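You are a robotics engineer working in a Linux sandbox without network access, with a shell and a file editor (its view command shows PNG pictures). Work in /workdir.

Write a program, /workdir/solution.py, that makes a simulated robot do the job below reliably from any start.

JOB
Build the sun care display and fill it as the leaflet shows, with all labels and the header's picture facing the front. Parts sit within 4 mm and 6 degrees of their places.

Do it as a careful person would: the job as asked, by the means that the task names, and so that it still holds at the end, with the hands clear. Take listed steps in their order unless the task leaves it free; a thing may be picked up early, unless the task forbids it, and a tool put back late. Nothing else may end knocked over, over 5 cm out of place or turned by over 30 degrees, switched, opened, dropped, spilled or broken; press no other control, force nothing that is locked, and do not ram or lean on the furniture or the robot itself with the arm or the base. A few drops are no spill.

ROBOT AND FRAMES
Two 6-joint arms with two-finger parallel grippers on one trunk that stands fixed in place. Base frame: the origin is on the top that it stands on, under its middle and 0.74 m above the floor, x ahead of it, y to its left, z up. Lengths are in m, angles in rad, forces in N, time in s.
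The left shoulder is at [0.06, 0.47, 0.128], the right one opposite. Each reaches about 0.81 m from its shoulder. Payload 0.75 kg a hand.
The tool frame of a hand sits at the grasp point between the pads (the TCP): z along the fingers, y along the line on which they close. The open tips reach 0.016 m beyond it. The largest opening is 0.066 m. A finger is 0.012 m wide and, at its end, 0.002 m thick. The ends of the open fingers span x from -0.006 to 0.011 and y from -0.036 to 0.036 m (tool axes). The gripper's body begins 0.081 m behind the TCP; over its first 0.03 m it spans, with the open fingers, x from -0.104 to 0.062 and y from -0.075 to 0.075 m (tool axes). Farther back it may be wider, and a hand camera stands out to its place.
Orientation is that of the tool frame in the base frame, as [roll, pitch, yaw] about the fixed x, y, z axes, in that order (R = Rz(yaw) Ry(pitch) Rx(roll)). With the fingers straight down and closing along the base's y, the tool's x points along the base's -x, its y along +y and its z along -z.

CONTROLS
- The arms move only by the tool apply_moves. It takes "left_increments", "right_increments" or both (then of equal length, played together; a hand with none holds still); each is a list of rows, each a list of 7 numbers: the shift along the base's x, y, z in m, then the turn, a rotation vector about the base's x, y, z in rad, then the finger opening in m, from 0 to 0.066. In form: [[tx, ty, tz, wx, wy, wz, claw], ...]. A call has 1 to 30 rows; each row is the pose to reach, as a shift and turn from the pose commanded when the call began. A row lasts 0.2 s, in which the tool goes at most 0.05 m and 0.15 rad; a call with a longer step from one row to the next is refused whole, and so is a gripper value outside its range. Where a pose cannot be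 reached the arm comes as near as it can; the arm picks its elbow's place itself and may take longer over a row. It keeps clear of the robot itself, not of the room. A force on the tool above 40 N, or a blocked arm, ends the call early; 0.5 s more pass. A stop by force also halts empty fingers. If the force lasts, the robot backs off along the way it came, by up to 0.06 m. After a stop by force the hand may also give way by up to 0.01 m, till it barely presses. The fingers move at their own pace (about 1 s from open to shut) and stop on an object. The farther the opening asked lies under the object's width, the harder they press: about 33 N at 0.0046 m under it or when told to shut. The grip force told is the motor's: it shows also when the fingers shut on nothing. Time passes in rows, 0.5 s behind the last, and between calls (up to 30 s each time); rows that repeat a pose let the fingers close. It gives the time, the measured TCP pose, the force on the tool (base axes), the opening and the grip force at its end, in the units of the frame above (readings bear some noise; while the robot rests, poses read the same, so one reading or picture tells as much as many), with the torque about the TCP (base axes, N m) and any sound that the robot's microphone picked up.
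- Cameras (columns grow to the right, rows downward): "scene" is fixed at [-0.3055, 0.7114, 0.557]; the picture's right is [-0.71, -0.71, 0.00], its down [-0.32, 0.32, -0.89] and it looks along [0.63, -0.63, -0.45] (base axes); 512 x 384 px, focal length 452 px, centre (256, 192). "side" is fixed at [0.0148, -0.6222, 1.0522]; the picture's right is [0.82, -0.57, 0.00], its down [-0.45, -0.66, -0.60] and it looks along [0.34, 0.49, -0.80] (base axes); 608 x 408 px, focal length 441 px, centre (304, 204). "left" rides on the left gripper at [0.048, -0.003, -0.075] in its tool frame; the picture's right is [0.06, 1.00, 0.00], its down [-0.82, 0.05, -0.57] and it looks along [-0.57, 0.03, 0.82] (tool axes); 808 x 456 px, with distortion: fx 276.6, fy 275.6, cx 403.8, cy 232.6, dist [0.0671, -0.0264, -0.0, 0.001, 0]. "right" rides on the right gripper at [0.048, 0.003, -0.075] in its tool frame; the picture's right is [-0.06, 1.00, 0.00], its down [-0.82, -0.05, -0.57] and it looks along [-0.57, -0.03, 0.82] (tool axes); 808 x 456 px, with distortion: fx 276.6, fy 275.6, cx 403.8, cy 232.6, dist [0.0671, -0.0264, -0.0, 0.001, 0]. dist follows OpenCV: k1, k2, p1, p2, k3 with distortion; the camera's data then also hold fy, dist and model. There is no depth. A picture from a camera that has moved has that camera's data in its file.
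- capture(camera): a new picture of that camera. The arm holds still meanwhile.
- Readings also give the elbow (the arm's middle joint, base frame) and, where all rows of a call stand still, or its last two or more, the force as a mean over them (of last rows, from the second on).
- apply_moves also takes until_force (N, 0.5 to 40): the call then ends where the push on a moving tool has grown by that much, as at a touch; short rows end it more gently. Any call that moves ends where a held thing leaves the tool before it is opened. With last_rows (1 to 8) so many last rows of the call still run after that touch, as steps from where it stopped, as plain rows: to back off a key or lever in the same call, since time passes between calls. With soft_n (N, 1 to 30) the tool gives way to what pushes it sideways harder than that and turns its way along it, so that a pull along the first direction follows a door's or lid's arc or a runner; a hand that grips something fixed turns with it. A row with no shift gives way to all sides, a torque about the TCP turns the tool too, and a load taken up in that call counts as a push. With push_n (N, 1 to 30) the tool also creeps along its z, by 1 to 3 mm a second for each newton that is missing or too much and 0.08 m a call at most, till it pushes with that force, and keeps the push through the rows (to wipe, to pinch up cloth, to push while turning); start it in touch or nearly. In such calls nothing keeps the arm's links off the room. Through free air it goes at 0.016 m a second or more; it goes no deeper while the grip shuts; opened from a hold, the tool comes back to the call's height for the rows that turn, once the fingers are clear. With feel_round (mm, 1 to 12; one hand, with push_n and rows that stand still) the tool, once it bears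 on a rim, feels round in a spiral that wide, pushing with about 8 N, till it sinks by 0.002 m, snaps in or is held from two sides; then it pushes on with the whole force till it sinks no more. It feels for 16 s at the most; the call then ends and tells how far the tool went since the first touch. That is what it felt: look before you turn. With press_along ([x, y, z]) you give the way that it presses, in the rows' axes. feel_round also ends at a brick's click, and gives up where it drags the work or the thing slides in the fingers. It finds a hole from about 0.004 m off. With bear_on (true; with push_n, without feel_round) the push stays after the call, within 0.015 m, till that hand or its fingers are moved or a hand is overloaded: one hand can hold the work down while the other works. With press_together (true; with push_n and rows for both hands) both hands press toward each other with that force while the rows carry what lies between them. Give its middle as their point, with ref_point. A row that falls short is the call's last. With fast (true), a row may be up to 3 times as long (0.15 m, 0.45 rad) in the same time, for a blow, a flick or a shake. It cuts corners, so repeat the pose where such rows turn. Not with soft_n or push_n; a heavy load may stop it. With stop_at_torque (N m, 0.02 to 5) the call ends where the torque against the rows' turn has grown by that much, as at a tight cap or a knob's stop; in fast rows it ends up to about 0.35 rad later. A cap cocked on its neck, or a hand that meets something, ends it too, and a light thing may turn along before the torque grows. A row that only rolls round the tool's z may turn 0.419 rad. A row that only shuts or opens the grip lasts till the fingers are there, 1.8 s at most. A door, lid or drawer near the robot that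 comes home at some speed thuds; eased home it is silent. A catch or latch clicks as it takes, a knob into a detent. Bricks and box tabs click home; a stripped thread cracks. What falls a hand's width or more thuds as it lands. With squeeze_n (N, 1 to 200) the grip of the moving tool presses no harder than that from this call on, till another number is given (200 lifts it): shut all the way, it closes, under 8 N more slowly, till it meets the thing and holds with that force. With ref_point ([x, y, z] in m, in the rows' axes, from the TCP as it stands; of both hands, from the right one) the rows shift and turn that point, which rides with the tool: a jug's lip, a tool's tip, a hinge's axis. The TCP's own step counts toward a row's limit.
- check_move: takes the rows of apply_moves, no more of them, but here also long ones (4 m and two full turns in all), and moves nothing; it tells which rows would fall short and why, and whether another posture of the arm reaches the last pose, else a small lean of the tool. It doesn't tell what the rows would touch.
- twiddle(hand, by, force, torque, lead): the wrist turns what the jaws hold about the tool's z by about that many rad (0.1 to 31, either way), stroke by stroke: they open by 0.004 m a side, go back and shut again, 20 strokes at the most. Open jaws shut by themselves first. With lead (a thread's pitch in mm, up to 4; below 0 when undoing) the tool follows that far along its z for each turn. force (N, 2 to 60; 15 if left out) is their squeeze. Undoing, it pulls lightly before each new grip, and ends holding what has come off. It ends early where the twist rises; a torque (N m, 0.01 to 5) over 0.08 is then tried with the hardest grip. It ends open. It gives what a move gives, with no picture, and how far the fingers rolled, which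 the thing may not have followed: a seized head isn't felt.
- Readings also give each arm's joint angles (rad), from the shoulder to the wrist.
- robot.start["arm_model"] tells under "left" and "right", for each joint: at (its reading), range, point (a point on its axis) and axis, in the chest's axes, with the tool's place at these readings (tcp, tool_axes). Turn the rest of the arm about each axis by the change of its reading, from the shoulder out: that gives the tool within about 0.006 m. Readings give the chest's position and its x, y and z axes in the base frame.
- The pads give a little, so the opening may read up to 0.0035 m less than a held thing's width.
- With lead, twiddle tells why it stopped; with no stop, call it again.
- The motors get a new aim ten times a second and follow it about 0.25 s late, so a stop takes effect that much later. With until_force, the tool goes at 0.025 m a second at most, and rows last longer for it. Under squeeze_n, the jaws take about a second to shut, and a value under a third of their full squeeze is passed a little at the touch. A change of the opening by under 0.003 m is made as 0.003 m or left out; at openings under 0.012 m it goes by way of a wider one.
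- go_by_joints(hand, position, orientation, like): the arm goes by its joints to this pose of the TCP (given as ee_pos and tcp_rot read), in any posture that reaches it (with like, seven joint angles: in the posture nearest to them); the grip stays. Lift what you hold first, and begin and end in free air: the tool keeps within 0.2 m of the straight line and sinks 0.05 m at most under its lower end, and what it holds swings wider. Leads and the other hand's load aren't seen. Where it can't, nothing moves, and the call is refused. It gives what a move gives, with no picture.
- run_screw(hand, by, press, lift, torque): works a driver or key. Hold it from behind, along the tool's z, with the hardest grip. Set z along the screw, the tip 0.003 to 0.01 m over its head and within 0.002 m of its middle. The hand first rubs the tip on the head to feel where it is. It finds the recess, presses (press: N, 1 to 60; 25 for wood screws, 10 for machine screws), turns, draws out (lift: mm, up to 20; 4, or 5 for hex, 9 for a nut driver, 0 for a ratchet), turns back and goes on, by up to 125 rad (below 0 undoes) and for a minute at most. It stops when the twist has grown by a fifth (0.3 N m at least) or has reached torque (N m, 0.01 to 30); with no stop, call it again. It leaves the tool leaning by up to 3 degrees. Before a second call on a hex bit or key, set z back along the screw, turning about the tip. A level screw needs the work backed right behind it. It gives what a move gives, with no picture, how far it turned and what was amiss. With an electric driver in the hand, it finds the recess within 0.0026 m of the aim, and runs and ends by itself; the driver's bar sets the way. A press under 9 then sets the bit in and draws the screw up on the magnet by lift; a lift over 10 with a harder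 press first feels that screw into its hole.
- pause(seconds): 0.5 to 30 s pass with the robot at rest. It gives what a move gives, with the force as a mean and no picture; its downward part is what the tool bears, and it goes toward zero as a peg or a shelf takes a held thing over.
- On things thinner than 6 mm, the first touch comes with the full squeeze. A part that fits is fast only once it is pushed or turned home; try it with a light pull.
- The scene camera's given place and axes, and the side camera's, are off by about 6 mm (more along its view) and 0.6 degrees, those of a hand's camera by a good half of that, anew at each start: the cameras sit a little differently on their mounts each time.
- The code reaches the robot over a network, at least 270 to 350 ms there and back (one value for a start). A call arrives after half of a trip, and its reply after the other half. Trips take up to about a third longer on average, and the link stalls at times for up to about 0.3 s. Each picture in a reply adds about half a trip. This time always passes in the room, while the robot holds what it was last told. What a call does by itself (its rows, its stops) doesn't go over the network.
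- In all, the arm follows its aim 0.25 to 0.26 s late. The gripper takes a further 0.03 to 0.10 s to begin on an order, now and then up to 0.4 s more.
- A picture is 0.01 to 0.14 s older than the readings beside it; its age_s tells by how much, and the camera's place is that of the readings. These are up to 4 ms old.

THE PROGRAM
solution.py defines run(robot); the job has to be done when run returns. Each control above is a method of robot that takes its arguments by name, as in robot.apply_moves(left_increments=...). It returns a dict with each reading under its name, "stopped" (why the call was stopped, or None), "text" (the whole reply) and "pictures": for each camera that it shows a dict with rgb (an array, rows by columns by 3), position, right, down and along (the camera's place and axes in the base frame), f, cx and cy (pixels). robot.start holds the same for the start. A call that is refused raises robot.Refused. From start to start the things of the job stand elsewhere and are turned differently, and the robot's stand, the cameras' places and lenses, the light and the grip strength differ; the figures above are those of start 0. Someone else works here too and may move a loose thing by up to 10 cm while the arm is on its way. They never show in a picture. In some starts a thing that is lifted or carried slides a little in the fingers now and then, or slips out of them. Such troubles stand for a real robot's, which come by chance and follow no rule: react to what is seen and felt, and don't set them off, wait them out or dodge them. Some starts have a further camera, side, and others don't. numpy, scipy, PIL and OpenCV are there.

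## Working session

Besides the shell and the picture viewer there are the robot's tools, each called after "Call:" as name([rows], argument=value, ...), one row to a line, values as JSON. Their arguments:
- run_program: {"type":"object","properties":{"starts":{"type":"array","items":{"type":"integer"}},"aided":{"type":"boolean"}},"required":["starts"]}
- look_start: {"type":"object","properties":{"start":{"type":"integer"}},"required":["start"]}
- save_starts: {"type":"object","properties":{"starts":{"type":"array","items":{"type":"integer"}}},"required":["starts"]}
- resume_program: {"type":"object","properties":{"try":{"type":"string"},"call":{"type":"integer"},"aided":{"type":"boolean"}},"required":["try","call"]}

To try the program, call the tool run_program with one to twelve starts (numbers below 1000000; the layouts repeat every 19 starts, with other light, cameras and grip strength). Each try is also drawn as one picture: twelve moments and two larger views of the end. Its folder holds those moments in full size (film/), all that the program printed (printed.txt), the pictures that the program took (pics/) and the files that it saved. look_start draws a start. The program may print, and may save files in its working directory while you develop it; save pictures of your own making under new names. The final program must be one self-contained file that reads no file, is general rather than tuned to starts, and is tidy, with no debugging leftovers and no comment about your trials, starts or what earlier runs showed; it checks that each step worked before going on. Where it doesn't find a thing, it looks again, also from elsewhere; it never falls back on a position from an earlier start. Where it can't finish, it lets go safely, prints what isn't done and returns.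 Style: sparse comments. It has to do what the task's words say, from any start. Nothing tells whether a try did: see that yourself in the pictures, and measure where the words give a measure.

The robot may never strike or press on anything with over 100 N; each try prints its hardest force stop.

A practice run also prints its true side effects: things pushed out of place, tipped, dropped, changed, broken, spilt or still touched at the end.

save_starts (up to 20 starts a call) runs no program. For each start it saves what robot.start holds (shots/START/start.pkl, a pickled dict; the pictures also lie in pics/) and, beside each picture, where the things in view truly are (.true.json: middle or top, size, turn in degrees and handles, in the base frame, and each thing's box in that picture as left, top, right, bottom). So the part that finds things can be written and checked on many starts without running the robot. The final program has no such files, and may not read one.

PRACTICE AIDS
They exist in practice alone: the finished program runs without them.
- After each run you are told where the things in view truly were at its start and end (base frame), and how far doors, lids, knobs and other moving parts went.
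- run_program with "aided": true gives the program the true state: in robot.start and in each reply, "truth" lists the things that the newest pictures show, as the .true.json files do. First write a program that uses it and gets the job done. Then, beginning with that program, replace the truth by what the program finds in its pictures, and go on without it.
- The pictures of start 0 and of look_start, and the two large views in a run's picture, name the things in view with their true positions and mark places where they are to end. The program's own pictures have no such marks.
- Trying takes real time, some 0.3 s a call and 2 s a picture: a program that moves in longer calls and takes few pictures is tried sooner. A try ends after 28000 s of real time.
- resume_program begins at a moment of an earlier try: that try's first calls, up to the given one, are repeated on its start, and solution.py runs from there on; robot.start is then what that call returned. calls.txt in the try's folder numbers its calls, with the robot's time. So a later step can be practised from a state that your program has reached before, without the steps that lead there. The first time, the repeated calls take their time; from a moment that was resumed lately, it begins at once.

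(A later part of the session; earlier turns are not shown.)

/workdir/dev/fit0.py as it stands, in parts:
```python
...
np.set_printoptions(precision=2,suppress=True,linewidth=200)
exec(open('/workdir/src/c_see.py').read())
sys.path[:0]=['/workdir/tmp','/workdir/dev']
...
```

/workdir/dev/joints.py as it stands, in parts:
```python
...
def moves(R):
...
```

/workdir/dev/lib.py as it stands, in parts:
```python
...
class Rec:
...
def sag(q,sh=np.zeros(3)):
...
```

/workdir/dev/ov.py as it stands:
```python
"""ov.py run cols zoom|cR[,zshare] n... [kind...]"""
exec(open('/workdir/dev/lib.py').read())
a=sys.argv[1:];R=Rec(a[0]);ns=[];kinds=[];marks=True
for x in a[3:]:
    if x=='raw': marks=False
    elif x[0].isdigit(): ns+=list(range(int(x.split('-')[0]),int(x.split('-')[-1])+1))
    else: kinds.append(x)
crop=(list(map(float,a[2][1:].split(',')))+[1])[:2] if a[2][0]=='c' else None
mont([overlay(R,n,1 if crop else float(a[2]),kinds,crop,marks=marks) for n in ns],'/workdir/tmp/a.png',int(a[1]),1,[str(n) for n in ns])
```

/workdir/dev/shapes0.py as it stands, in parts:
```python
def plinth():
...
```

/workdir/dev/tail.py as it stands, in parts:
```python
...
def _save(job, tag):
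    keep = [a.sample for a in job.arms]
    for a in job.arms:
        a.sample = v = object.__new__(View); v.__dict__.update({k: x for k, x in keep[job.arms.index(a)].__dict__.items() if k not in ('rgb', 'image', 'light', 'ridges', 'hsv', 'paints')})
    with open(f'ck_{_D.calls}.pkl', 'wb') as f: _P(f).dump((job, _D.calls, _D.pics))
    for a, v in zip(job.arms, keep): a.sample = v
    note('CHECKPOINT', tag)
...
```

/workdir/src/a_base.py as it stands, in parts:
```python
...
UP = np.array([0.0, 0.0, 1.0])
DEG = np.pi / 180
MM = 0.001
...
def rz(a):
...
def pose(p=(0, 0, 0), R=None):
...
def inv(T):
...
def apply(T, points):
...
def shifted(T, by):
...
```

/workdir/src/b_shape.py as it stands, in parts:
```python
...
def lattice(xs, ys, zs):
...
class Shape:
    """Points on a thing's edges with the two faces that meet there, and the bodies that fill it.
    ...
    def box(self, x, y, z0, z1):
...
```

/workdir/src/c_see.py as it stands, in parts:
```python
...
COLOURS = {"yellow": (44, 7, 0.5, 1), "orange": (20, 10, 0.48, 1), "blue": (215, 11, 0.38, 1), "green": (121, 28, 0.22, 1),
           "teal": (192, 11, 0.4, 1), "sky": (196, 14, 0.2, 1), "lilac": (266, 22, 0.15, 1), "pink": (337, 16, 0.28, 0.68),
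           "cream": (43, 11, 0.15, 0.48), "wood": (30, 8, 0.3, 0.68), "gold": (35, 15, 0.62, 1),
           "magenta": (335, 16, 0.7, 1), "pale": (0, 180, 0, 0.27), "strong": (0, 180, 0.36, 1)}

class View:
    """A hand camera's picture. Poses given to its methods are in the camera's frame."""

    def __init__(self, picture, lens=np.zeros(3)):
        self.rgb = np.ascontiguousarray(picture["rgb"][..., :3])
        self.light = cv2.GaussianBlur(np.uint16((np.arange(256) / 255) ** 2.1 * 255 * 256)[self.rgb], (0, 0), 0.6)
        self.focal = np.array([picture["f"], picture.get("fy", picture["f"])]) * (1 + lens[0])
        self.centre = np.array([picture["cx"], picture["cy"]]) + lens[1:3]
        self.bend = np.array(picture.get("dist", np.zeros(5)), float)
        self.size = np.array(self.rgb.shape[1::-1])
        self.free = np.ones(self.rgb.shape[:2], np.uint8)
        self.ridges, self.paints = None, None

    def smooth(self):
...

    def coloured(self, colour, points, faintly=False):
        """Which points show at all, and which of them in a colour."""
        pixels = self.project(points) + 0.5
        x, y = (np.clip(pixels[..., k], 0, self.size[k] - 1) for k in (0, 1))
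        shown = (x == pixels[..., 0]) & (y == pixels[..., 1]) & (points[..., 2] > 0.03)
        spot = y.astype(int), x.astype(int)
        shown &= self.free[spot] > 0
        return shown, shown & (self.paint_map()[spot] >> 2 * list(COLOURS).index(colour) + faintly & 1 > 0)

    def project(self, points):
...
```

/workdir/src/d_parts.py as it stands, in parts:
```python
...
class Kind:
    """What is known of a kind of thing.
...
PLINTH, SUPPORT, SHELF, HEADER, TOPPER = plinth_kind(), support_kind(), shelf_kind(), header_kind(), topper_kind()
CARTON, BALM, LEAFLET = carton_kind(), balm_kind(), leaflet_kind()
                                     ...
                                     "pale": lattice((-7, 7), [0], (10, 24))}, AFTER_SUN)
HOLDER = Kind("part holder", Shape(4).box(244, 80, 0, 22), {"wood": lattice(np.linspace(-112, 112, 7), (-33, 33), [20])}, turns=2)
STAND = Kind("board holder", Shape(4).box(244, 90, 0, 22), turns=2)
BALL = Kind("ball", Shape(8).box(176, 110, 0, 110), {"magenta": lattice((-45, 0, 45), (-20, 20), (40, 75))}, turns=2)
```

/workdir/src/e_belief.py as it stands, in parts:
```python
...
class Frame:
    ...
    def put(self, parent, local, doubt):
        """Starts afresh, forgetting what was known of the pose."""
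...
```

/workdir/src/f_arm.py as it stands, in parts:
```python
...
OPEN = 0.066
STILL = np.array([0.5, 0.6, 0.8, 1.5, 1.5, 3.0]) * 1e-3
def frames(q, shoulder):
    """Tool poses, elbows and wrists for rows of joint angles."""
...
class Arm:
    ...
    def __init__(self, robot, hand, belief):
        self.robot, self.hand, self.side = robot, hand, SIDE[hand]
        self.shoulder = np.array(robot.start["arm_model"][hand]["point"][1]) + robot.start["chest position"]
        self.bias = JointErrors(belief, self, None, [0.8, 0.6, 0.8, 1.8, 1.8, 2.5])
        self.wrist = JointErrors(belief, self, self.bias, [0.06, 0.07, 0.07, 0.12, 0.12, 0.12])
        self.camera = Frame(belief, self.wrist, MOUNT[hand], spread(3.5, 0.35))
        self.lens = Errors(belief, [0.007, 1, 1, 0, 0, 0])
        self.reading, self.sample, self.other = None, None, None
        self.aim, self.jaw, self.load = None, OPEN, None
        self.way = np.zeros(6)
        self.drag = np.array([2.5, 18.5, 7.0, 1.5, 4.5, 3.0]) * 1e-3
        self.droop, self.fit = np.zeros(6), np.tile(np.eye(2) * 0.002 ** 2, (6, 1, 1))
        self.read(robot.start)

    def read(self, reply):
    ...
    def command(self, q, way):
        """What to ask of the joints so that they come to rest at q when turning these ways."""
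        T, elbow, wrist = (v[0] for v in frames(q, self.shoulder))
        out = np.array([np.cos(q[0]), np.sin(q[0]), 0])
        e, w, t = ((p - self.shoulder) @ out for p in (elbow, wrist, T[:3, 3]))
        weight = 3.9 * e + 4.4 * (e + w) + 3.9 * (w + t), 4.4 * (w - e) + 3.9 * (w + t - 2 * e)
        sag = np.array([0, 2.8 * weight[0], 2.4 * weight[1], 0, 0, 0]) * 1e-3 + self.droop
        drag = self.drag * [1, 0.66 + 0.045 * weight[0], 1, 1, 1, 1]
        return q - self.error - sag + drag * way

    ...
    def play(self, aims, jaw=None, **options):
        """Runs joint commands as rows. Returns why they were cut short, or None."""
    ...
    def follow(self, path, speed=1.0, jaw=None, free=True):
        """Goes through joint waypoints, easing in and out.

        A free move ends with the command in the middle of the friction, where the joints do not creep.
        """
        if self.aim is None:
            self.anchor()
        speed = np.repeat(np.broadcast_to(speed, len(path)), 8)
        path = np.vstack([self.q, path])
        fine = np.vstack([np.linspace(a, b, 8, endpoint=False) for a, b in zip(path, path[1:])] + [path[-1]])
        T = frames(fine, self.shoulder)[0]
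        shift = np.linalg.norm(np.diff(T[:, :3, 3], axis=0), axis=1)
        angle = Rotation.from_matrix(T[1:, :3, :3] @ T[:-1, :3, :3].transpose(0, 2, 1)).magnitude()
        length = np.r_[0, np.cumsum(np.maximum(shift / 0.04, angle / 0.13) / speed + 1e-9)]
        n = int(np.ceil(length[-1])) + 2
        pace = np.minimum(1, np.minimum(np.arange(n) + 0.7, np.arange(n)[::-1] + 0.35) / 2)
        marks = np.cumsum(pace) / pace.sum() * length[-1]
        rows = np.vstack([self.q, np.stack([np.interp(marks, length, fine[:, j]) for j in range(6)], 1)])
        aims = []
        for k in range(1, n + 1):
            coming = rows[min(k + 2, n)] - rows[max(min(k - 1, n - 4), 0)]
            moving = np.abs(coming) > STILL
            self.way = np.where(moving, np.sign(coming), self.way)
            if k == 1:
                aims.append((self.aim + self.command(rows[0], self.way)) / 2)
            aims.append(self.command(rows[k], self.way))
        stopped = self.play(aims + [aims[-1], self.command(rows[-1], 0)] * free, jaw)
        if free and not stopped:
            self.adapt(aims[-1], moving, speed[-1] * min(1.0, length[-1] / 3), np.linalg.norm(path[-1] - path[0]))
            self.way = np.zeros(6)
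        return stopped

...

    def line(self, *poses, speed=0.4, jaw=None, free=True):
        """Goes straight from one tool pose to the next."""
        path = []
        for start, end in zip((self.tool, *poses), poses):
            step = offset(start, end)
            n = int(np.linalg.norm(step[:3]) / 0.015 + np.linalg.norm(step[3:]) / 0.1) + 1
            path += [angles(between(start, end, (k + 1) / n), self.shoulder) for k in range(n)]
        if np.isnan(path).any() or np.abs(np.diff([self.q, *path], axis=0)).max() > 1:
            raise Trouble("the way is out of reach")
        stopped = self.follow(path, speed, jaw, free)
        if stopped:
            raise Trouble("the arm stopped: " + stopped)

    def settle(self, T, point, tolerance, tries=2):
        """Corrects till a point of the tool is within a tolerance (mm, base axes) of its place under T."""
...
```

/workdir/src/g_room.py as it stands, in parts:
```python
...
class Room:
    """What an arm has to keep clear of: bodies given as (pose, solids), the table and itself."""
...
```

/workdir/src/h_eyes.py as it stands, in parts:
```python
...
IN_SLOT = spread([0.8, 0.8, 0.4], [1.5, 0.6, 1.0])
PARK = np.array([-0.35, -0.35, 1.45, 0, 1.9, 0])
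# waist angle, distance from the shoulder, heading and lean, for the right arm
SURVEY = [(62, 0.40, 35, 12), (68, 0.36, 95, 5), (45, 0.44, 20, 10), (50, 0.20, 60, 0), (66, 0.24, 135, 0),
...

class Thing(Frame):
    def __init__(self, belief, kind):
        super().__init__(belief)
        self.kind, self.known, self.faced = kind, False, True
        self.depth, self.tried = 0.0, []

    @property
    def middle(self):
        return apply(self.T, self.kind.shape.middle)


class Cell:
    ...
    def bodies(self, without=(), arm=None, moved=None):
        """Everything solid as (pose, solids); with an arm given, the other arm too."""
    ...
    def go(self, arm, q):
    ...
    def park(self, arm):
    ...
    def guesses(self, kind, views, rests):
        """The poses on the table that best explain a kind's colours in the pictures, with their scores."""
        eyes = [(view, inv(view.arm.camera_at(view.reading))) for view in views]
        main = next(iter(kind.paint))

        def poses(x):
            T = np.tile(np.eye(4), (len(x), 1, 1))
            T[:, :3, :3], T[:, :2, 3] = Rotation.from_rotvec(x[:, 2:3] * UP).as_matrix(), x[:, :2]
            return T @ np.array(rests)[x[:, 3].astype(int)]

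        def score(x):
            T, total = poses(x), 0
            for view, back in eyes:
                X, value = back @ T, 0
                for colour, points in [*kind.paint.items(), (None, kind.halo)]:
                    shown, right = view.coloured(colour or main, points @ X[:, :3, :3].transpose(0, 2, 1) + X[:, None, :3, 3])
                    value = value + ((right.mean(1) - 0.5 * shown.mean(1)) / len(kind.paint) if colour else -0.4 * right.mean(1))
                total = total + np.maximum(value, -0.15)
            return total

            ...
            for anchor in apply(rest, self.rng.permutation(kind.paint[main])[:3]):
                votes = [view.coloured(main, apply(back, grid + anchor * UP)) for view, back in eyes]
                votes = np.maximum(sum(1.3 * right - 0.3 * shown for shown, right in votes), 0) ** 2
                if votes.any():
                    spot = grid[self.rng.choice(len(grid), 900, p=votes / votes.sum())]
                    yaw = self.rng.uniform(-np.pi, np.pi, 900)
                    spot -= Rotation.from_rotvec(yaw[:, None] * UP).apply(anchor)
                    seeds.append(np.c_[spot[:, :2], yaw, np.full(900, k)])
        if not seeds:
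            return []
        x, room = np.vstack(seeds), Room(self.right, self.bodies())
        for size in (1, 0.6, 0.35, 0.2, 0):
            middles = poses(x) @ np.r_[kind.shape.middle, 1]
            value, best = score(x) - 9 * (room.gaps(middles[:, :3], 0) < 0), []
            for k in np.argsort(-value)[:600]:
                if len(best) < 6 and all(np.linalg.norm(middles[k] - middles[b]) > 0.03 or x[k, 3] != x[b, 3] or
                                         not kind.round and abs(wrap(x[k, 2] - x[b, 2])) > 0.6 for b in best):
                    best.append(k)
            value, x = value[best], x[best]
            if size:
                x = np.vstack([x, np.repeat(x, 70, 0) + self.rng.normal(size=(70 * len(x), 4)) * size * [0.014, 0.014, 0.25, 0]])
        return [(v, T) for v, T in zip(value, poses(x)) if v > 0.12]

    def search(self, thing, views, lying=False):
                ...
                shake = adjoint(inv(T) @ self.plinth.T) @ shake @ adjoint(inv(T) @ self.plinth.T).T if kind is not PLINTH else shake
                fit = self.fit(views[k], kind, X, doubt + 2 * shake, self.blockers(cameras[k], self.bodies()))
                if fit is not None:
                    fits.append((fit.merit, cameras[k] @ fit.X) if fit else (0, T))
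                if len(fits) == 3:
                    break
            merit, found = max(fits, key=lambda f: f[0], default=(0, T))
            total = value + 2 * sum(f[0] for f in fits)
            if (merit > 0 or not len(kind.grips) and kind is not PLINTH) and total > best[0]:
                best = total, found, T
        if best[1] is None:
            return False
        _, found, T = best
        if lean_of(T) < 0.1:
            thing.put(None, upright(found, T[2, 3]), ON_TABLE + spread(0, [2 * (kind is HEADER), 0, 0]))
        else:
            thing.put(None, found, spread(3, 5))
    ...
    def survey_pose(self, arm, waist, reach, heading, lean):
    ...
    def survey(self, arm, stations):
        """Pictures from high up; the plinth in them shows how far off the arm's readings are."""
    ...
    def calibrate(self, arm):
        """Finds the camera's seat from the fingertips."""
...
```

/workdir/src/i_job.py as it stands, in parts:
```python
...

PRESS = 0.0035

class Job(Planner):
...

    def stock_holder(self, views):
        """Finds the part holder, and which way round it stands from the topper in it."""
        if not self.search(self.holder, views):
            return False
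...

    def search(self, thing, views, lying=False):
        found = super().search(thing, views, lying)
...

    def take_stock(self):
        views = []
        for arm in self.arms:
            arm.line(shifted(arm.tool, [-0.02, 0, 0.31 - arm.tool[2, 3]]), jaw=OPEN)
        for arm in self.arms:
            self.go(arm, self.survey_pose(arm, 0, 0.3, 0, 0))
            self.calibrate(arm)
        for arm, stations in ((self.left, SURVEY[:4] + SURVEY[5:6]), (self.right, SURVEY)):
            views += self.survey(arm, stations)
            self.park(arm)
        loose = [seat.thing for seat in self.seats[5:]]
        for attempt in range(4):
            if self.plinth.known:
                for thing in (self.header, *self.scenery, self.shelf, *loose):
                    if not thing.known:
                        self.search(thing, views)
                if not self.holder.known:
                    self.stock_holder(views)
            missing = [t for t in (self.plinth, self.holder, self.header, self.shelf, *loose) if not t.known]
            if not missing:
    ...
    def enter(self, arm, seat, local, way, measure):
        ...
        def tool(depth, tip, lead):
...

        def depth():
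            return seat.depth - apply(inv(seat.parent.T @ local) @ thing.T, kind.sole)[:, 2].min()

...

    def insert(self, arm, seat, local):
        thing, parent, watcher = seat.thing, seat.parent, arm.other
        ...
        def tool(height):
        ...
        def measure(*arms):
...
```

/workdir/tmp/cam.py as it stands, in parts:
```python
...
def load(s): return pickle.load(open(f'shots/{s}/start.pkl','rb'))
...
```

```bash
cd /workdir && cat > tmp/j5.py <<'EOF'
exec(open('/workdir/dev/joints.py').read().split("if __name__")[0])
D=[]
for run in ['016_start27','016_start4']:
    R=Rec(run)
    for m in moves(R)[3:-1]:
        A=m['aims']
        if len(A)<4 or len(A)==30 or np.allclose(A[-2],A[-3],atol=1e-7): continue
        q=m['q'];e=A[-1]-q+sag(q);dq=q-m['q0']
        w=np.sign(e)*(abs(dq)<.012)+np.sign(dq)*(abs(dq)>=.012)
        J=np.array([(t[:3,3]-frames(q,0*UP)[0][0][:3,3])/1e-5 for t in frames(q+np.eye(6)*1e-5,0*UP)[0]]).T
        D.append(dict(run=run+m['h'],q=q,e=e,dq=dq,w=w,s=sag(q),J=rz(-q[0])@J,n=len(A)))
o=pickle.load(open('runs/016_start27/out.pkl','rb'))
for d in D:
    for h,tag,k,a,q,w,t in o:
        if k==0 and np.allclose(q,d['q']): d['w']=w;d['tag']=tag
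E,W,S,Q,DQ=(np.array([d[k] for d in D]) for k in ('e','w','s','q','dq'));J=np.array([d['J'] for d in D]);runs=np.array([d['run'] for d in D])
print(len(D))
def fit(feats):
    res=np.zeros_like(E)
    for j in range(6):
        X=np.array(feats(j)).T;p=np.linalg.lstsq(X,E[:,j],rcond=None)[0];res[:,j]=E[:,j]-X@p;print(j,p*1e3,'sd %.1f'%(res[:,j].std()*1e3))
    c=np.einsum('nij,nj->ni',J,res)*1e3;print('cart sd',c.std(0),'max',abs(c).max(0))
    for r in np.unique(runs): print(r,res[runs==r].mean(0)*1e3,(res*W)[runs==r].mean(0)*1e3,c[runs==r].mean(0))
one=np.ones(len(E));s1=S[:,1]/.02
fit(lambda j:[one,W[:,j]])
fit(lambda j:[one,W[:,j],s1,W[:,j]*s1] if j in(1,2,4) else [one,W[:,j]])
fit(lambda j:[one,W[:,1],W[:,2],W[:,4],s1,W[:,j]*s1] if j in(1,2,4) else [one,W[:,0],W[:,3],W[:,5]])
EOF
python3 tmp/j5.py
```

```text
145
0 [0.01 2.72] sd 2.3
1 [-2.19 17.66] sd 5.7
2 [2.34 8.37] sd 4.5
3 [-0.44  3.07] sd 3.0
4 [-0.87  4.81] sd 3.6
5 [-0.02  3.05] sd 3.8
cart sd [0.7  0.75 2.8 ] max [ 1.81  3.53 11.55]
016_start27left [-0.09 -1.    0.64 -1.05 -0.94 -0.46] [-0.19 -1.25  0.91  0.22 -0.42  0.24] [-0.02 -0.07  0.51]
016_start27right [-0.32  0.64 -0.13  0.56  0.35 -0.1 ] [ 0.79 -0.2  -1.19 -0.12  0.06  0.17] [ 0.05 -0.02 -0.62]
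016_start4left [-0.17 -0.77 -0.43  0.45  0.32  0.26] [-0.56  1.72  0.74 -0.17  0.61 -0.41] [-0.14  0.03  0.69]
016_start4right [ 0.88  1.76 -0.13  0.1   0.43  0.46] [-0.04 -0.42 -0.75  0.11 -0.37  0.01] [ 0.09  0.44 -0.96]
0 [0.01 2.72] sd 2.3
1 [-4.54  8.9   2.21 10.36] sd 4.1
2 [ 3.33  7.6  -1.12  0.82] sd 4.5
3 [-0.44  3.07] sd 3.0
4 [-1.46  4.37  0.68  0.5 ] sd 3.6
5 [-0.02  3.05] sd 3.8
cart sd [0.54 0.75 2.45] max [ 1.59  3.53 14.18]
016_start27left [-0.09 -0.84  0.69 -1.05 -0.98 -0.46] [-0.19 -1.14  0.84  0.22 -0.49  0.24] [-0.   -0.07  0.51]
016_start27right [-0.32  1.09 -0.16  0.56  0.36 -0.1 ] [ 0.79 -0.02 -1.15 -0.12  0.07  0.17] [ 0.09 -0.02 -0.66]
016_start4left [-0.17 -1.12 -0.42  0.45  0.32  0.26] [-0.56  1.45  0.74 -0.17  0.62 -0.41] [-0.16  0.03  0.78]
016_start4right [ 0.88  1.38 -0.17  0.1   0.47  0.46] [-0.04 -0.45 -0.7   0.11 -0.31  0.01] [ 0.05  0.43 -0.77]
0 [ 0.01  2.55 -0.16  0.25] sd 2.3
1 [-4.73  9.33  0.72  0.06  2.34 10.46] sd 4.1
2 [ 3.37 -1.4   5.83 -0.94 -1.22  0.81] sd 4.4
3 [-0.44 -0.19  2.61 -0.75] sd 2.9
4 [-1.43  1.28  0.84  4.44  0.55  0.3 ] sd 3.5
5 [-0.03  0.49 -0.24  2.75] sd 3.7
cart sd [0.54 0.73 2.43] max [ 1.58  3.44 13.99]
016_start27left [-0.14 -0.9   0.82 -1.01 -1.05 -0.5 ] [-0.22 -1.19  0.85  0.2  -0.39  0.26] [-0.02 -0.09  0.48]
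016_start27right [-0.26  1.02 -0.21  0.54  0.18 -0.08] [ 0.75 -0.02 -0.95 -0.24  0.19  0.07] [ 0.11 -0.01 -0.59]
016_start4left [-0.19 -1.03 -0.5   0.35  0.5   0.15] [-0.48  1.48  0.58  0.06  0.42 -0.27] [-0.18  0.    0.78]
016_start4right [ 0.9   1.44 -0.18  0.2   0.57  0.66] [-0.06 -0.4  -0.76 -0.04 -0.34 -0.08] [ 0.04  0.44 -0.78]
```

```bash
cd /workdir && python3 tmp/lay.py | sed -n '1,40p' | cut -c1-140; python3 dev/ov.py 014_start4 3 0.6 2-7 9-14 raw
```

```text
display plinth
   0 ([0.335, 0.08], -90.0)   1 ([0.335, 0.08], -90.0)   2 ([0.335, 0.03], -90.0)
   3 ([0.285, -0.07], -90.0)   4 ([0.335, 0.08], -90.0)   5 ([0.285, -0.02], -90.0)
   6 ([0.335, -0.07], -90.0)   7 ([0.335, -0.02], -90.0)   8 ([0.335, -0.02], -90.0)
   9 ([0.335, -0.07], -90.0)   10 ([0.335, -0.02], -90.0)   11 ([0.285, -0.02], -90.0)
   12 ([0.335, -0.07], -90.0)   13 ([0.285, 0.03], -90.0)   14 ([0.285, -0.07], -90.0)
   15 ([0.335, -0.02], -90.0)   16 ([0.335, -0.07], -90.0)   17 ([0.335, 0.08], -90.0)
   18 ([0.335, -0.02], -90.0)
display shelf
   0 ([0.083, -0.23], -124.0)   1 ([0.15, -0.124], -96.0)   2 ([0.212, -0.305], -76.0)
   3 ([0.299, -0.581], -175.0)   4 ([0.282, -0.343], -91.0)   5 ([0.078, -0.229], -114.0)
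   6 ([0.507, -0.388], 90.0)   7 ([0.277, -0.374], -84.0)   8 ([0.193, -0.322], 94.0)
   9 ([0.278, -0.441], -92.0)   10 ([0.269, -0.386], -91.0)   11 ([0.212, -0.339], -92.0)
   12 ([0.265, -0.405], 89.0)   13 ([0.083, -0.192], 85.0)   14 ([0.107, -0.305], -5.0)
   15 ([0.326, -0.407], -164.0)   16 ([0.256, -0.51], 79.0)   17 ([0.267, -0.234], -88.0)
   18 ([0.365, -0.444], -10.0)
header board
   0 ([0.591, 0.223], -106.0)   1 ([0.59, 0.229], -72.0)   2 ([0.629, 0.139], -83.0)
   3 ([0.493, 0.043], -109.0)   4 ([0.615, 0.17], -71.0)   5 ([0.518, 0.177], -91.0)
   6 ([0.506, 0.124], -96.0)   7 ([0.553, 0.144], -93.0)   8 ([0.557, 0.137], -88.0)
   9 ([0.539, 0.135], -69.0)   10 ([0.58, 0.116], -57.0)   11 ([0.54, 0.065], -121.0)
   12 ([0.619, 0.044], -73.0)   13 ([0.52, 0.178], -62.0)   14 ([0.471, 0.076], -70.0)
   15 ([0.579, 0.128], -90.0)   16 ([0.573, 0.055], -112.0)   17 ([0.557, 0.266], -98.0)
   18 ([0.512, 0.2], -80.0)
slotted part holder
   0 ([0.28, 0.418], -122.0)   1 ([0.368, 0.372], -87.0)   2 ([0.303, 0.392], -97.0)
   3 ([0.307, 0.283], -76.0)   4 ([0.237, 0.425], -75.0)   5 ([0.376, 0.313], -80.0)
   6 ([0.319, 0.273], -54.0)   7 ([0.394, 0.319], -64.0)   8 ([0.326, 0.343], -89.0)
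   9 ([0.298, 0.234], -75.0)   10 ([0.333, 0.319], -118.0)   11 ([0.214, 0.273], -86.0)
   12 ([0.331, 0.237], -115.0)   13 ([0.328, 0.348], -107.0)   14 ([0.292, 0.269], -81.0)
   15 ([0.425, 0.292], -102.0)   16 ([0.265, 0.246], -79.0)   17 ([0.254, 0.411], -94.0)
   18 ([0.298, 0.286], -94.0)
sun topper
   0 ([0.245, 0.364], -122.0)   1 ([0.371, 0.307], -87.0)   2 ([0.295, 0.328], -97.0)
   3 ([0.323, 0.22], -76.0)   4 ([0.253, 0.362], -75.0)   5 ([0.387, 0.249], -80.0)
   6 ([0.357, 0.221], -54.0)   7 ([0.423, 0.261], -64.0)   8 ([0.327, 0.278], -89.0)
   9 ([0.315, 0.171], -75.0)   10 ([0.302, 0.262], -118.0)   11 ([0.218, 0.209], -86.0)
   12 ([0.303, 0.178], -115.0)   13 ([0.309, 0.286], -107.0)   14 ([0.302, 0.205], -81.0)
   15 ([0.412, 0.228], -102.0)   16 ([0.277, 0.183], -79.0)   17 ([0.249, 0.346], -94.0)
   18 ([0.294, 0.221], -94.0)
```

View /workdir/tmp/a.png

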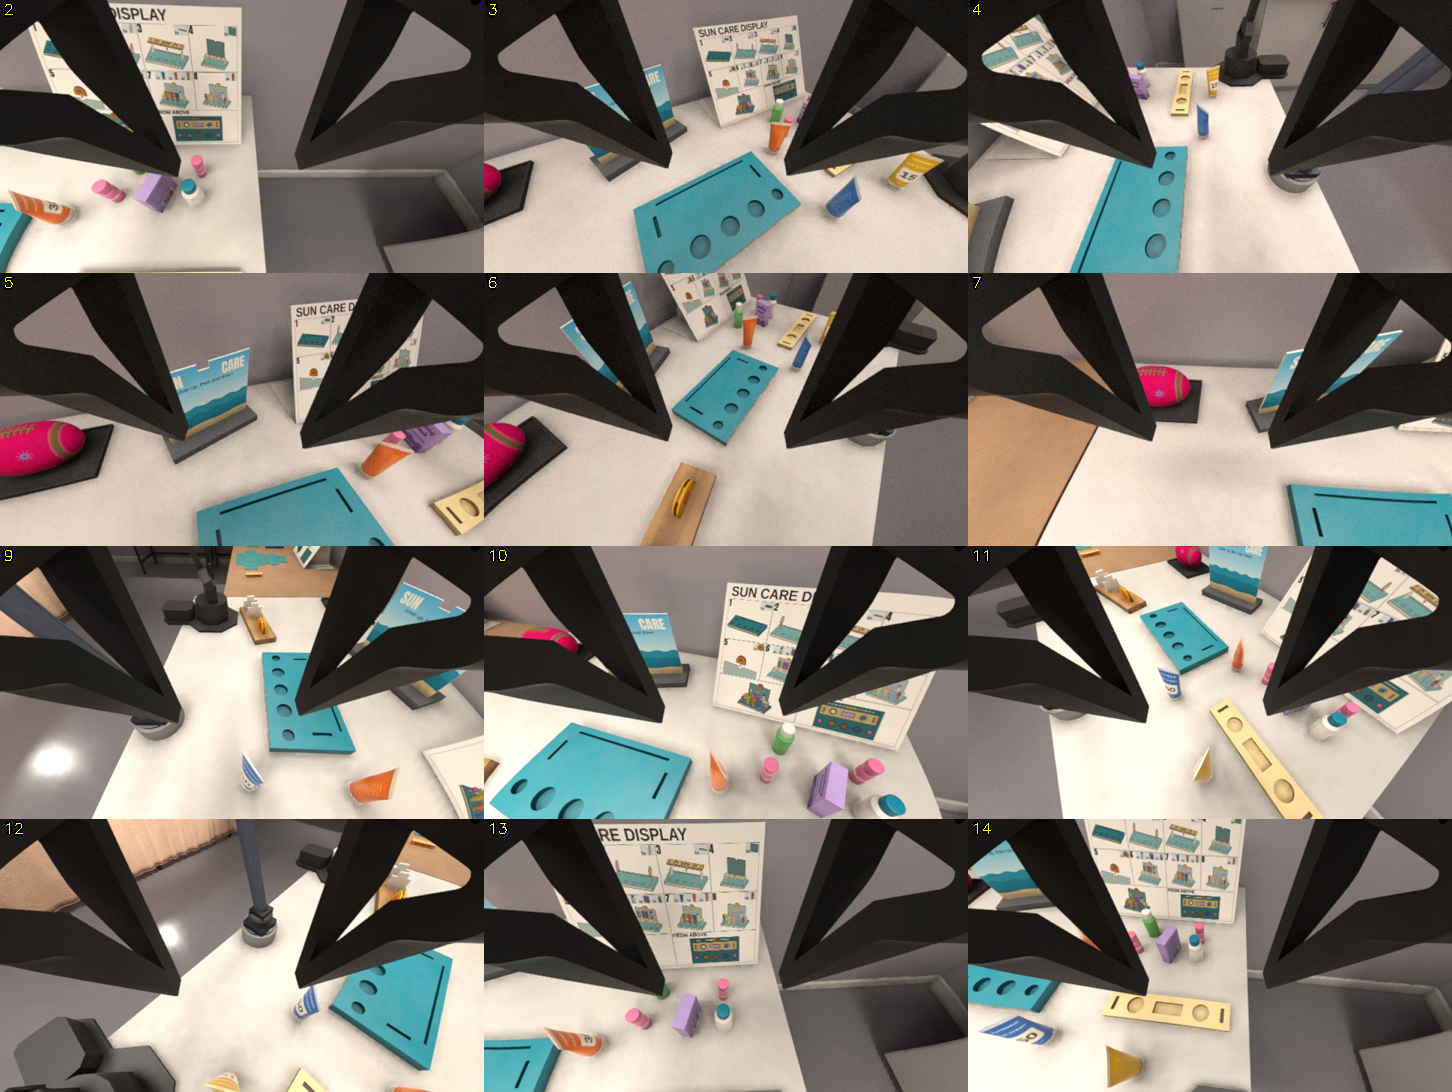

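```bash
cd /workdir && python3 - <<'EOF'
p='/workdir/src/f_arm.py';s=open(p).read()
s=s.replace('''        self.drag = np.array([2.5, 18.5, 7.0, 1.5, 4.5, 3.0]) * 1e-3
        self.droop, self.fit = np.zeros(6), np.tile(np.eye(2) * 0.002 ** 2, (6, 1, 1))
''','''        self.drag = np.array([2.7, 18.5, 8.0, 3.0, 4.6, 3.0]) * 1e-3
        self.droop = np.array([0, 4.0, -2.3, 0, 0.9, 0]) * 1e-3
''')
s=s.replace("sag = np.array([0, 2.8 * weight[0],","sag = np.array([0, 2.5 * weight[0],").replace("[1, 0.66 + 0.045 * weight[0], 1, 1, 1, 1]","[1, 0.5 + 0.072 * weight[0], 1, 1, 1, 1]")
a=s.index('        stopped = self.play(aims + [aims[-1], self');b=s.index('    def line(')
s=s[:a]+'''        stopped = self.play(aims + [aims[-1], aims[-1], self.command(rows[-1], 0)] * free, jaw)
        if free and not stopped:
            miss = np.clip(aims[-1] - self.command(self.q, self.way), -0.006, 0.006)
            miss *= (rows[-1] - rows[max(n - 6, 0)]) * self.way > 0.01
            self.droop -= 0.1 * miss
            self.drag = np.maximum(self.drag + 0.04 * miss * self.way, 0)
            self.way = np.zeros(6)
        return stopped

'''+s[b:]
s=s.replace('''        A free move ends with the command in the middle of the friction, where the joints do not creep.
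''','''        A free move ends with the command in the middle of the friction, where the joints do not creep,
        and teaches their droop and drag.
''')
s=s.replace('''            moving = np.abs(coming) > STILL
            self.way = np.where(moving, np.sign(coming), self.way)
''','''            self.way = np.where(np.abs(coming) > STILL, np.sign(coming), self.way)
''')
open(p,'w').write(s)

p='/workdir/src/i_job.py';s=open(p).read()
a=s.index('        def depth():\n            return seat.depth');b=s.index('    def insert(')
s=s[:a]+'''        def depths():
            return seat.depth - apply(inv(seat.parent.T @ local) @ thing.T, kind.sole)[:, 2]

        def press(*steps):
            arm.line(*(tool(*step) for step in steps), speed=0.06, free=False)

        start = -0.006, 1, kind.lead
        arm.line(tool(*start), speed=0.15)
        measure(arm, arm.other)
        arm.settle(tool(*start), thing.local[:3, 3], (1.5, 1.5, 4))
        press((PRESS, 1, kind.lead), (PRESS, 1, kind.lead * [1, -1]))
        for k in range(4):
            if depths().min() > 0.001:
                break
            if k == 3 or depths().max() < 0.0015 and (k or not way.any()):
                return False
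            depth = max(depths().max(), 0) + PRESS + 0.001 * (k + 1)
            press((depth, [1, 0.5], kind.lead * [-1 - k / 2, -0.5]))
        stalls = 0
        while stalls < 4 and depths().mean() < seat.depth - 0.0015:
            before = depths().mean()
            goal = min(before + 0.01, seat.depth + 0.002 + 0.0005 * stalls)
            press(*[(goal, k / 4, -k * kind.lead / 2) for k in (1, -1) if stalls], (goal, 0, 0))
            stalls = stalls + 1 if depths().mean() < before + 0.002 else 0
        return depths().mean() > seat.depth - 0.003

'''+s[b:]
s=s.replace("PRESS = 0.0035","PRESS = 0.004")
a=s.index('    def stock_holder');b=s.index('    def search(')
s=s[:a]+'''    def stock_holder(self):
        for thing, x, z, yaw in ((self.supports[0], -90, 8, 90), (self.supports[1], -30, 8, 90), (self.topper, 65, 14, 0)):
            thing.put(self.holder, pose(np.array([x, 0, z]) * MM, rz(yaw * DEG)), IN_SLOT)
            thing.known, thing.depth = True, (22 - z) * MM

'''+s[b:]
a=s.index('        for arm in self.arms:\n            arm.line(shifted(arm.tool, [-0.02');b=s.index("            missing = [t for")
s=s[:a]+'''        for arm in self.arms:
            arm.follow([arm.q - [0, 0.22, 0, 0, 0, 0]], 0.6, OPEN)
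        for arm in self.arms:
            self.go(arm, self.survey_pose(arm, 0, 0.3, 0, 0))
            self.calibrate(arm)
        for arm in self.arms:
            views += self.survey(arm, SURVEY[arm.hand])
            self.park(arm)
        loose = [seat.thing for seat in self.seats[5:]]
        for attempt in range(4):
            if self.plinth.known:
                for thing in (self.header, *self.scenery, self.holder, self.shelf, *loose):
                    if not thing.known and self.search(thing, views) and thing is self.holder:
                        self.stock_holder()
'''+s[b:]
open(p,'w').write(s)

p='/workdir/src/h_eyes.py';s=open(p).read()
a=s.index('# waist angle');b=s.index('class Thing')
s=s[:a]+'''# waist angle toward the middle, distance from the shoulder, heading and lean
SURVEY = {"left": [(62, 0.40, 35, 12), (68, 0.36, 95, 5), (45, 0.42, 5, 10), (50, 0.20, 60, 0), (25, 0.17, 5, 0), (55, 0.33, -45, 0)],
          "right": [(62, 0.40, 35, 12), (68, 0.36, 95, 5), (45, 0.44, 20, 10), (50, 0.20, 60, 0), (66, 0.24, 135, 0),
                    (15, 0.34, 0, 0), (10, 0.17, 10, 0), (-15, 0.30, 50, 0)]}


'''+s[b:]
s=s.replace('''        main = next(iter(kind.paint))

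''','''        main = next(iter(kind.paint))
        alike = [t for t in self.things if t.known and t.kind.paint and look_alike(main, next(iter(t.kind.paint)))]
        for view, back in eyes:
            view.cover([apply(back @ t.T, t.kind.shape.corners) for t in alike])

''')
s=s.replace('''                    value = value + ((right.mean(1) - 0.5 * shown.mean(1)) / len(kind.paint) if colour else -0.4 * right.mean(1))
                total = total + np.maximum(value, -0.15)
''','''                    value = value + ((right.mean(1) - 0.5 * shown.mean(1)) / len(kind.paint) if colour else -0.6 * right.mean(1))
                if kind in (HEADER, LEAFLET):
                    value *= (X[:, :3, 1] * X[:, :3, 3]).sum(1) > 0
                total = total + np.maximum(value, -0.15)
''')
s=s.replace('''        if not seeds:
            return []
        x, room = np.vstack(seeds), Room(self.right, self.bodies())
        for size in (1, 0.6, 0.35, 0.2, 0):''','''        x, value, room = np.vstack(seeds or [np.zeros((0, 4))]), [], Room(self.right, self.bodies())
        for size in (1, 0.6, 0.35, 0.2, 0) if seeds else ():''')
s=s.replace('''        return [(v, T) for v, T in zip(value, poses(x)) if v > 0.12]''','''        for view in views:
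            view.cover([])
        return [(v, poses(row[None])[0]) for v, row in zip(value, x) if v > 0.12]''')
s=s.replace("if (merit > 0 or not len(kind.grips) and kind is not PLINTH) and total > best[0]:","if (merit > 0 or kind is BALL) and total > best[0]:")
open(p,'w').write(s)

p='/workdir/src/c_see.py';s=open(p).read()
s=s.replace('''

class View:''','''

def look_alike(a, b):
    return abs(COLOURS[a][0] - COLOURS[b][0]) < COLOURS[a][1] + COLOURS[b][1]


class View:''',1)
s=s.replace("        self.ridges, self.paints = None, None\n","        self.ridges, self.paints, self.bare = None, None, self.free\n")
s=s.replace('''    def coloured(self''','''    def cover(self, clouds):
        """Leaves the outlines of these points out of the search for colours."""
        self.bare = self.free.copy() if clouds else self.free
        for points in clouds:
            if points[:, 2].min() > 0.02:
                hull = cv2.convexHull(np.clip(self.project(points), -5000, 5000).astype(np.int32))
                cv2.fillConvexPoly(self.bare, hull, 0)
                cv2.polylines(self.bare, [hull], True, 0, 9)

    def coloured(self''')
s=s.replace("shown &= self.free[spot] > 0","shown &= self.bare[spot] > 0")
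open(p,'w').write(s)

p='/workdir/src/d_parts.py';s=open(p).read()
s=s.replace('''HOLDER = Kind("part holder", Shape(4).box(244, 80, 0, 22), {"wood": lattice(np.linspace(-112, 112, 7), (-33, 33), [20])}, turns=2)''',
'''HOLDER = Kind("part holder", Shape(4).box(244, 80, 0, 22),
              {"wood": lattice(np.linspace(-112, 112, 7), (-33, 33), [20]), "gold": TOPPER.paint["gold"] / MM + [65, 0, 14]})''')
open(p,'w').write(s)
p='/workdir/dev/tail.py';s=open(p).read()
s=s.replace("'hsv', 'paints')","'bare', 'paints')")
open(p,'w').write(s)
EOF
./build.sh dev/tail.py; cat dev/dry.py; cat tmp/dry.txt
```

```text
"""kinematic dry run with perfect perception"""
import sys,glob,time,traceback
for f in sorted(glob.glob('/workdir/src/*.py')): exec(compile(open(f).read(),f,'exec'))
sys.path.insert(0,'/workdir/dev')
from fake import Fake,truth
np.set_printoptions(precision=2,suppress=True,linewidth=200)
NAME={'plinth':'display plinth','part holder':'slotted part','header':'header','shelf':'display shelf','carton':'cooling','lip balm':'lip'}
class F(Fake):
    def apply_moves(s,**k):
        m=super().apply_moves(**k);m['stopped']=None
        for h in SIDE:
            if h+'_increments' in k and k[h+'_increments'][-1][6]==0: m[h+'_finger_gap']=s.width
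        return m
Arm.command=lambda s,q,way:q-s.error
class Dry(Job):
    def __init__(s,r):
        super().__init__(r);s.r=r;s.tr=list(r.start['truth']);s.log=[]
        for a in s.arms: a.look=lambda a=a:(setattr(r,'pics',r.pics+1),a.view(r.start['pictures'][a.hand]))[1]
    def calibrate(s,a): s.belief.assume(a.camera,a.wrist,s.belief.relate(a.camera,a.wrist)[0],spread(.3,.2))
    def search(s,thing,views,lying=False):
        k=thing.kind;c=s.plinth.T[:3,3]
        if k is LEAFLET: T=pose([c[0]+.22,c[1]-.35,0],rz(-np.pi/2))
        elif k is BALL: T=pose([c[0]+.295,c[1]+.46,0],rz(-np.pi/2))
        else:
            t=[t for t in s.tr if t['name'].startswith(NAME.get(k.name,k.name.split()[0]))][0];s.tr.remove(t);T=pose([*t['centre'][:2],t['foot_top_z'][0]],rz(t['yaw']*DEG))
        thing.put(None,T,ON_TABLE);thing.known=True
        if k is HEADER: s.stand.put(None,upright(T,0),ON_TABLE);s.stand.known=True;thing.depth=.016
        return True
    def stock_holder(s,views): return super().stock_holder([])
    def fit(s,view,kind,X,doubt,bl):
        i,px,n,sg=view.trace(kind.shape,X,bl)
        if len(i)<30: return None
        J=np.c_[view.slopes(kind.shape.points[i],X,n),((px-view.centre)*n).sum(1),n]
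        return Fit(X,J.T@J*min(1,40/len(i))*3,np.zeros(9),np.ones(len(i),bool),0)
    def read_label(s,*a): pass
    def feed(s,arm,place,depth): arm.line(place@inv(arm.load.local));return True
    def plan(s,seat,aside=False):
        o=super().plan(seat,aside);arm,g,p,l=o;k=seat.thing.kind;s.r.width=g['width'];G=g['hold'];gs=np.array([g],GRIP)
        pr=[prices(arm,k,T[None],gs,d,Room(arm,s.bodies([seat.thing])),st)[0,0] for T,d,st in((seat.thing.T,seat.thing.depth,'take'),(p.T@l if p else l,seat.depth if p else 0,'hold'))]
        sk=np.linalg.norm(offset(G,g['take'])[3:])/DEG;x=apply(G,PAD)[0]*1e3
        s.log.append(f"{k.name[:3]}:{arm.hand[0].upper()}{'*' if p is None else ''}{'!' if aside else ''}"+(f"w{g['width']*1e3:.0f}" if k in(CARTON,SHELF,*TUBES) and g['width']>.03 else '')+(f"x{x:.0f}" if abs(x)>1 else '')+(f"sk{sk:.0f}" if sk>1 else '')+(f"l{np.degrees(np.arccos(-G[2,2])):.0f}({sum(pr):.1f})" if sum(pr)>2.5 else ''));return o
    def recover(s):
        e=sys.exc_info()[1];s.log.append(f'!!{e} '+'/'.join(f.name for f in traceback.extract_tb(e.__traceback__)[1:]))
        for a in s.arms:
            if a.load: a.load.put(None,pose([0,2,0]),IN_SLOT)
            a.load=None;a.jaw=OPEN;a.follow([PARK*[-a.side,1,1,1,1,1]])
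        raise Skip
    def install(s,seat,aside=False):
        try: super().install(seat,aside)
        except Skip:
            if not aside: seat.thing.put(seat.parent,seat.local,IN_SLOT)
class Skip(Exception): pass
if __name__=='__main__':
  for n in map(int,sys.argv[1:]):
    r=F(n);j=Dry(r);t=time.time()
    try: j.work()
    except Exception: traceback.print_exc()
    print(n,f'{r.t:.0f}s p{r.pics} cpu{time.time()-t:.0f}',' '.join(j.log),flush=True)
1 755s p181 cpu44 sup:L sup:L she:Rw56 hea:L top:L gre:R* gre:L car:R* car:Lw60 whi:R yel:R ora:R* ora:R blu:R lip:R* lip:L lip:R
2 746s p178 cpu29 sup:L sup:L she:Rw56 hea:Lx-60l56(3.5) top:L gre:R car:R* car:Lw60 whi:R* whi:L yel:R ora:R blu:R lip:R* lip:L lip:R
3 652s p163 cpu23 sup:L sup:L she:Rw56 hea:R top:L gre:R car:Rw60 whi:R yel:R ora:R blu:R lip:L lip:R
4 817s p190 cpu40 sup:L sup:L she:Rw56 hea:L top:L gre:R* gre:L car:R* car:Lw60 whi:R yel:R* yel:L ora:R* ora:R blu:R lip:R* lip:L lip:R
5 682s p167 cpu43 sup:L sup:L she:Rx-42l21(3.2) hea:L top:L gre:R car:Rw60 whi:R yel:R ora:R blu:R lip:R lip:R
6 637s p155 cpu24 !!there is no grip for the support plan/plan sup:L she:Rw56 hea:L top:Ll49(2.8) gre:R car:Rw60 whi:R yel:R ora:R blu:R lip:R lip:R
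7 742s p179 cpu30 sup:L sup:L she:Rw56 hea:L top:L gre:R car:Rw60 whi:R yel:R*w48 yel:R ora:R*w48 ora:R blu:R lip:R* lip:L lip:R
9 676s p170 cpu26 sup:L sup:L she:Rw56 hea:L top:L gre:R car:R* car:Rw60 whi:R yel:R ora:R blu:R lip:R lip:R
10 699s p170 cpu27 sup:L sup:L she:Rw56x-30 hea:L top:L gre:R car:Rw60 whi:R yel:R ora:R blu:R lip:R* lip:L lip:R
11 712s p170 cpu27 sup:L sup:L she:Rw56 hea:Rx28 top:L gre:R car:Rw60 whi:Rl12(3.5) yel:R*w48l50(3.1) yel:R ora:R blu:R lip:R lip:R
12 640s p163 cpu26 sup:L sup:L she:Rw56x30 hea:Lx-60l49(3.2) top:R gre:R car:Rw60 whi:R yel:R ora:R blu:R lip:R lip:R
13 699s p170 cpu28 sup:L sup:L she:Rx42l21(3.3) hea:L top:L gre:R* gre:L car:Rw60 whi:R yel:R ora:R blu:R lip:L lip:R
14 726s p171 cpu26 sup:L sup:L she:Rw56 hea:L top:L gre:R car:R* car:Rw60 whi:R yel:R ora:R blu:R lip:R lip:R
15 659s p169 cpu27 sup:L sup:L she:Rw56 hea:Lx-28 top:L gre:R car:Rw60 whi:R* whi:L yel:R ora:R blu:R lip:L lip:R
Traceback (most recent call last):
  File "/workdir/dev/dry.py", line 56, in <module>
    try: j.work()
         ~~~~~~^^
  File "/workdir/src/i_job.py", line 405, in work
    self.take_stock()
    ~~~~~~~~~~~~~~~^^
  File "/workdir/src/i_job.py", line 179, in take_stock
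    arm.line(shifted(arm.tool, [-0.02, 0, 0.31 - arm.tool[2, 3]]), jaw=OPEN)
    ~~~~~~~~^^^^^^^^^^^^^^^^^^^^^^^^^^^^^^^^^^^^^^^^^^^^^^^^^^^^^^^^^^^^^^^^
  File "/workdir/src/f_arm.py", line 188, in line
    raise Trouble("the way is out of reach")
Trouble: the way is out of reach
16 0s p0 cpu0 
17 717s p173 cpu30 sup:L sup:L she:Rw56 hea:L top:L gre:R car:R* car:Lw60 whi:R* whi:L yel:R ora:L blu:R lip:L lip:R
18 711s p173 cpu35 sup:L sup:L she:Rw56 hea:L top:L gre:R car:R* car:Rw60 whi:R yel:R ora:Rl50(3.3) blu:R lip:R* lip:L lip:R
```

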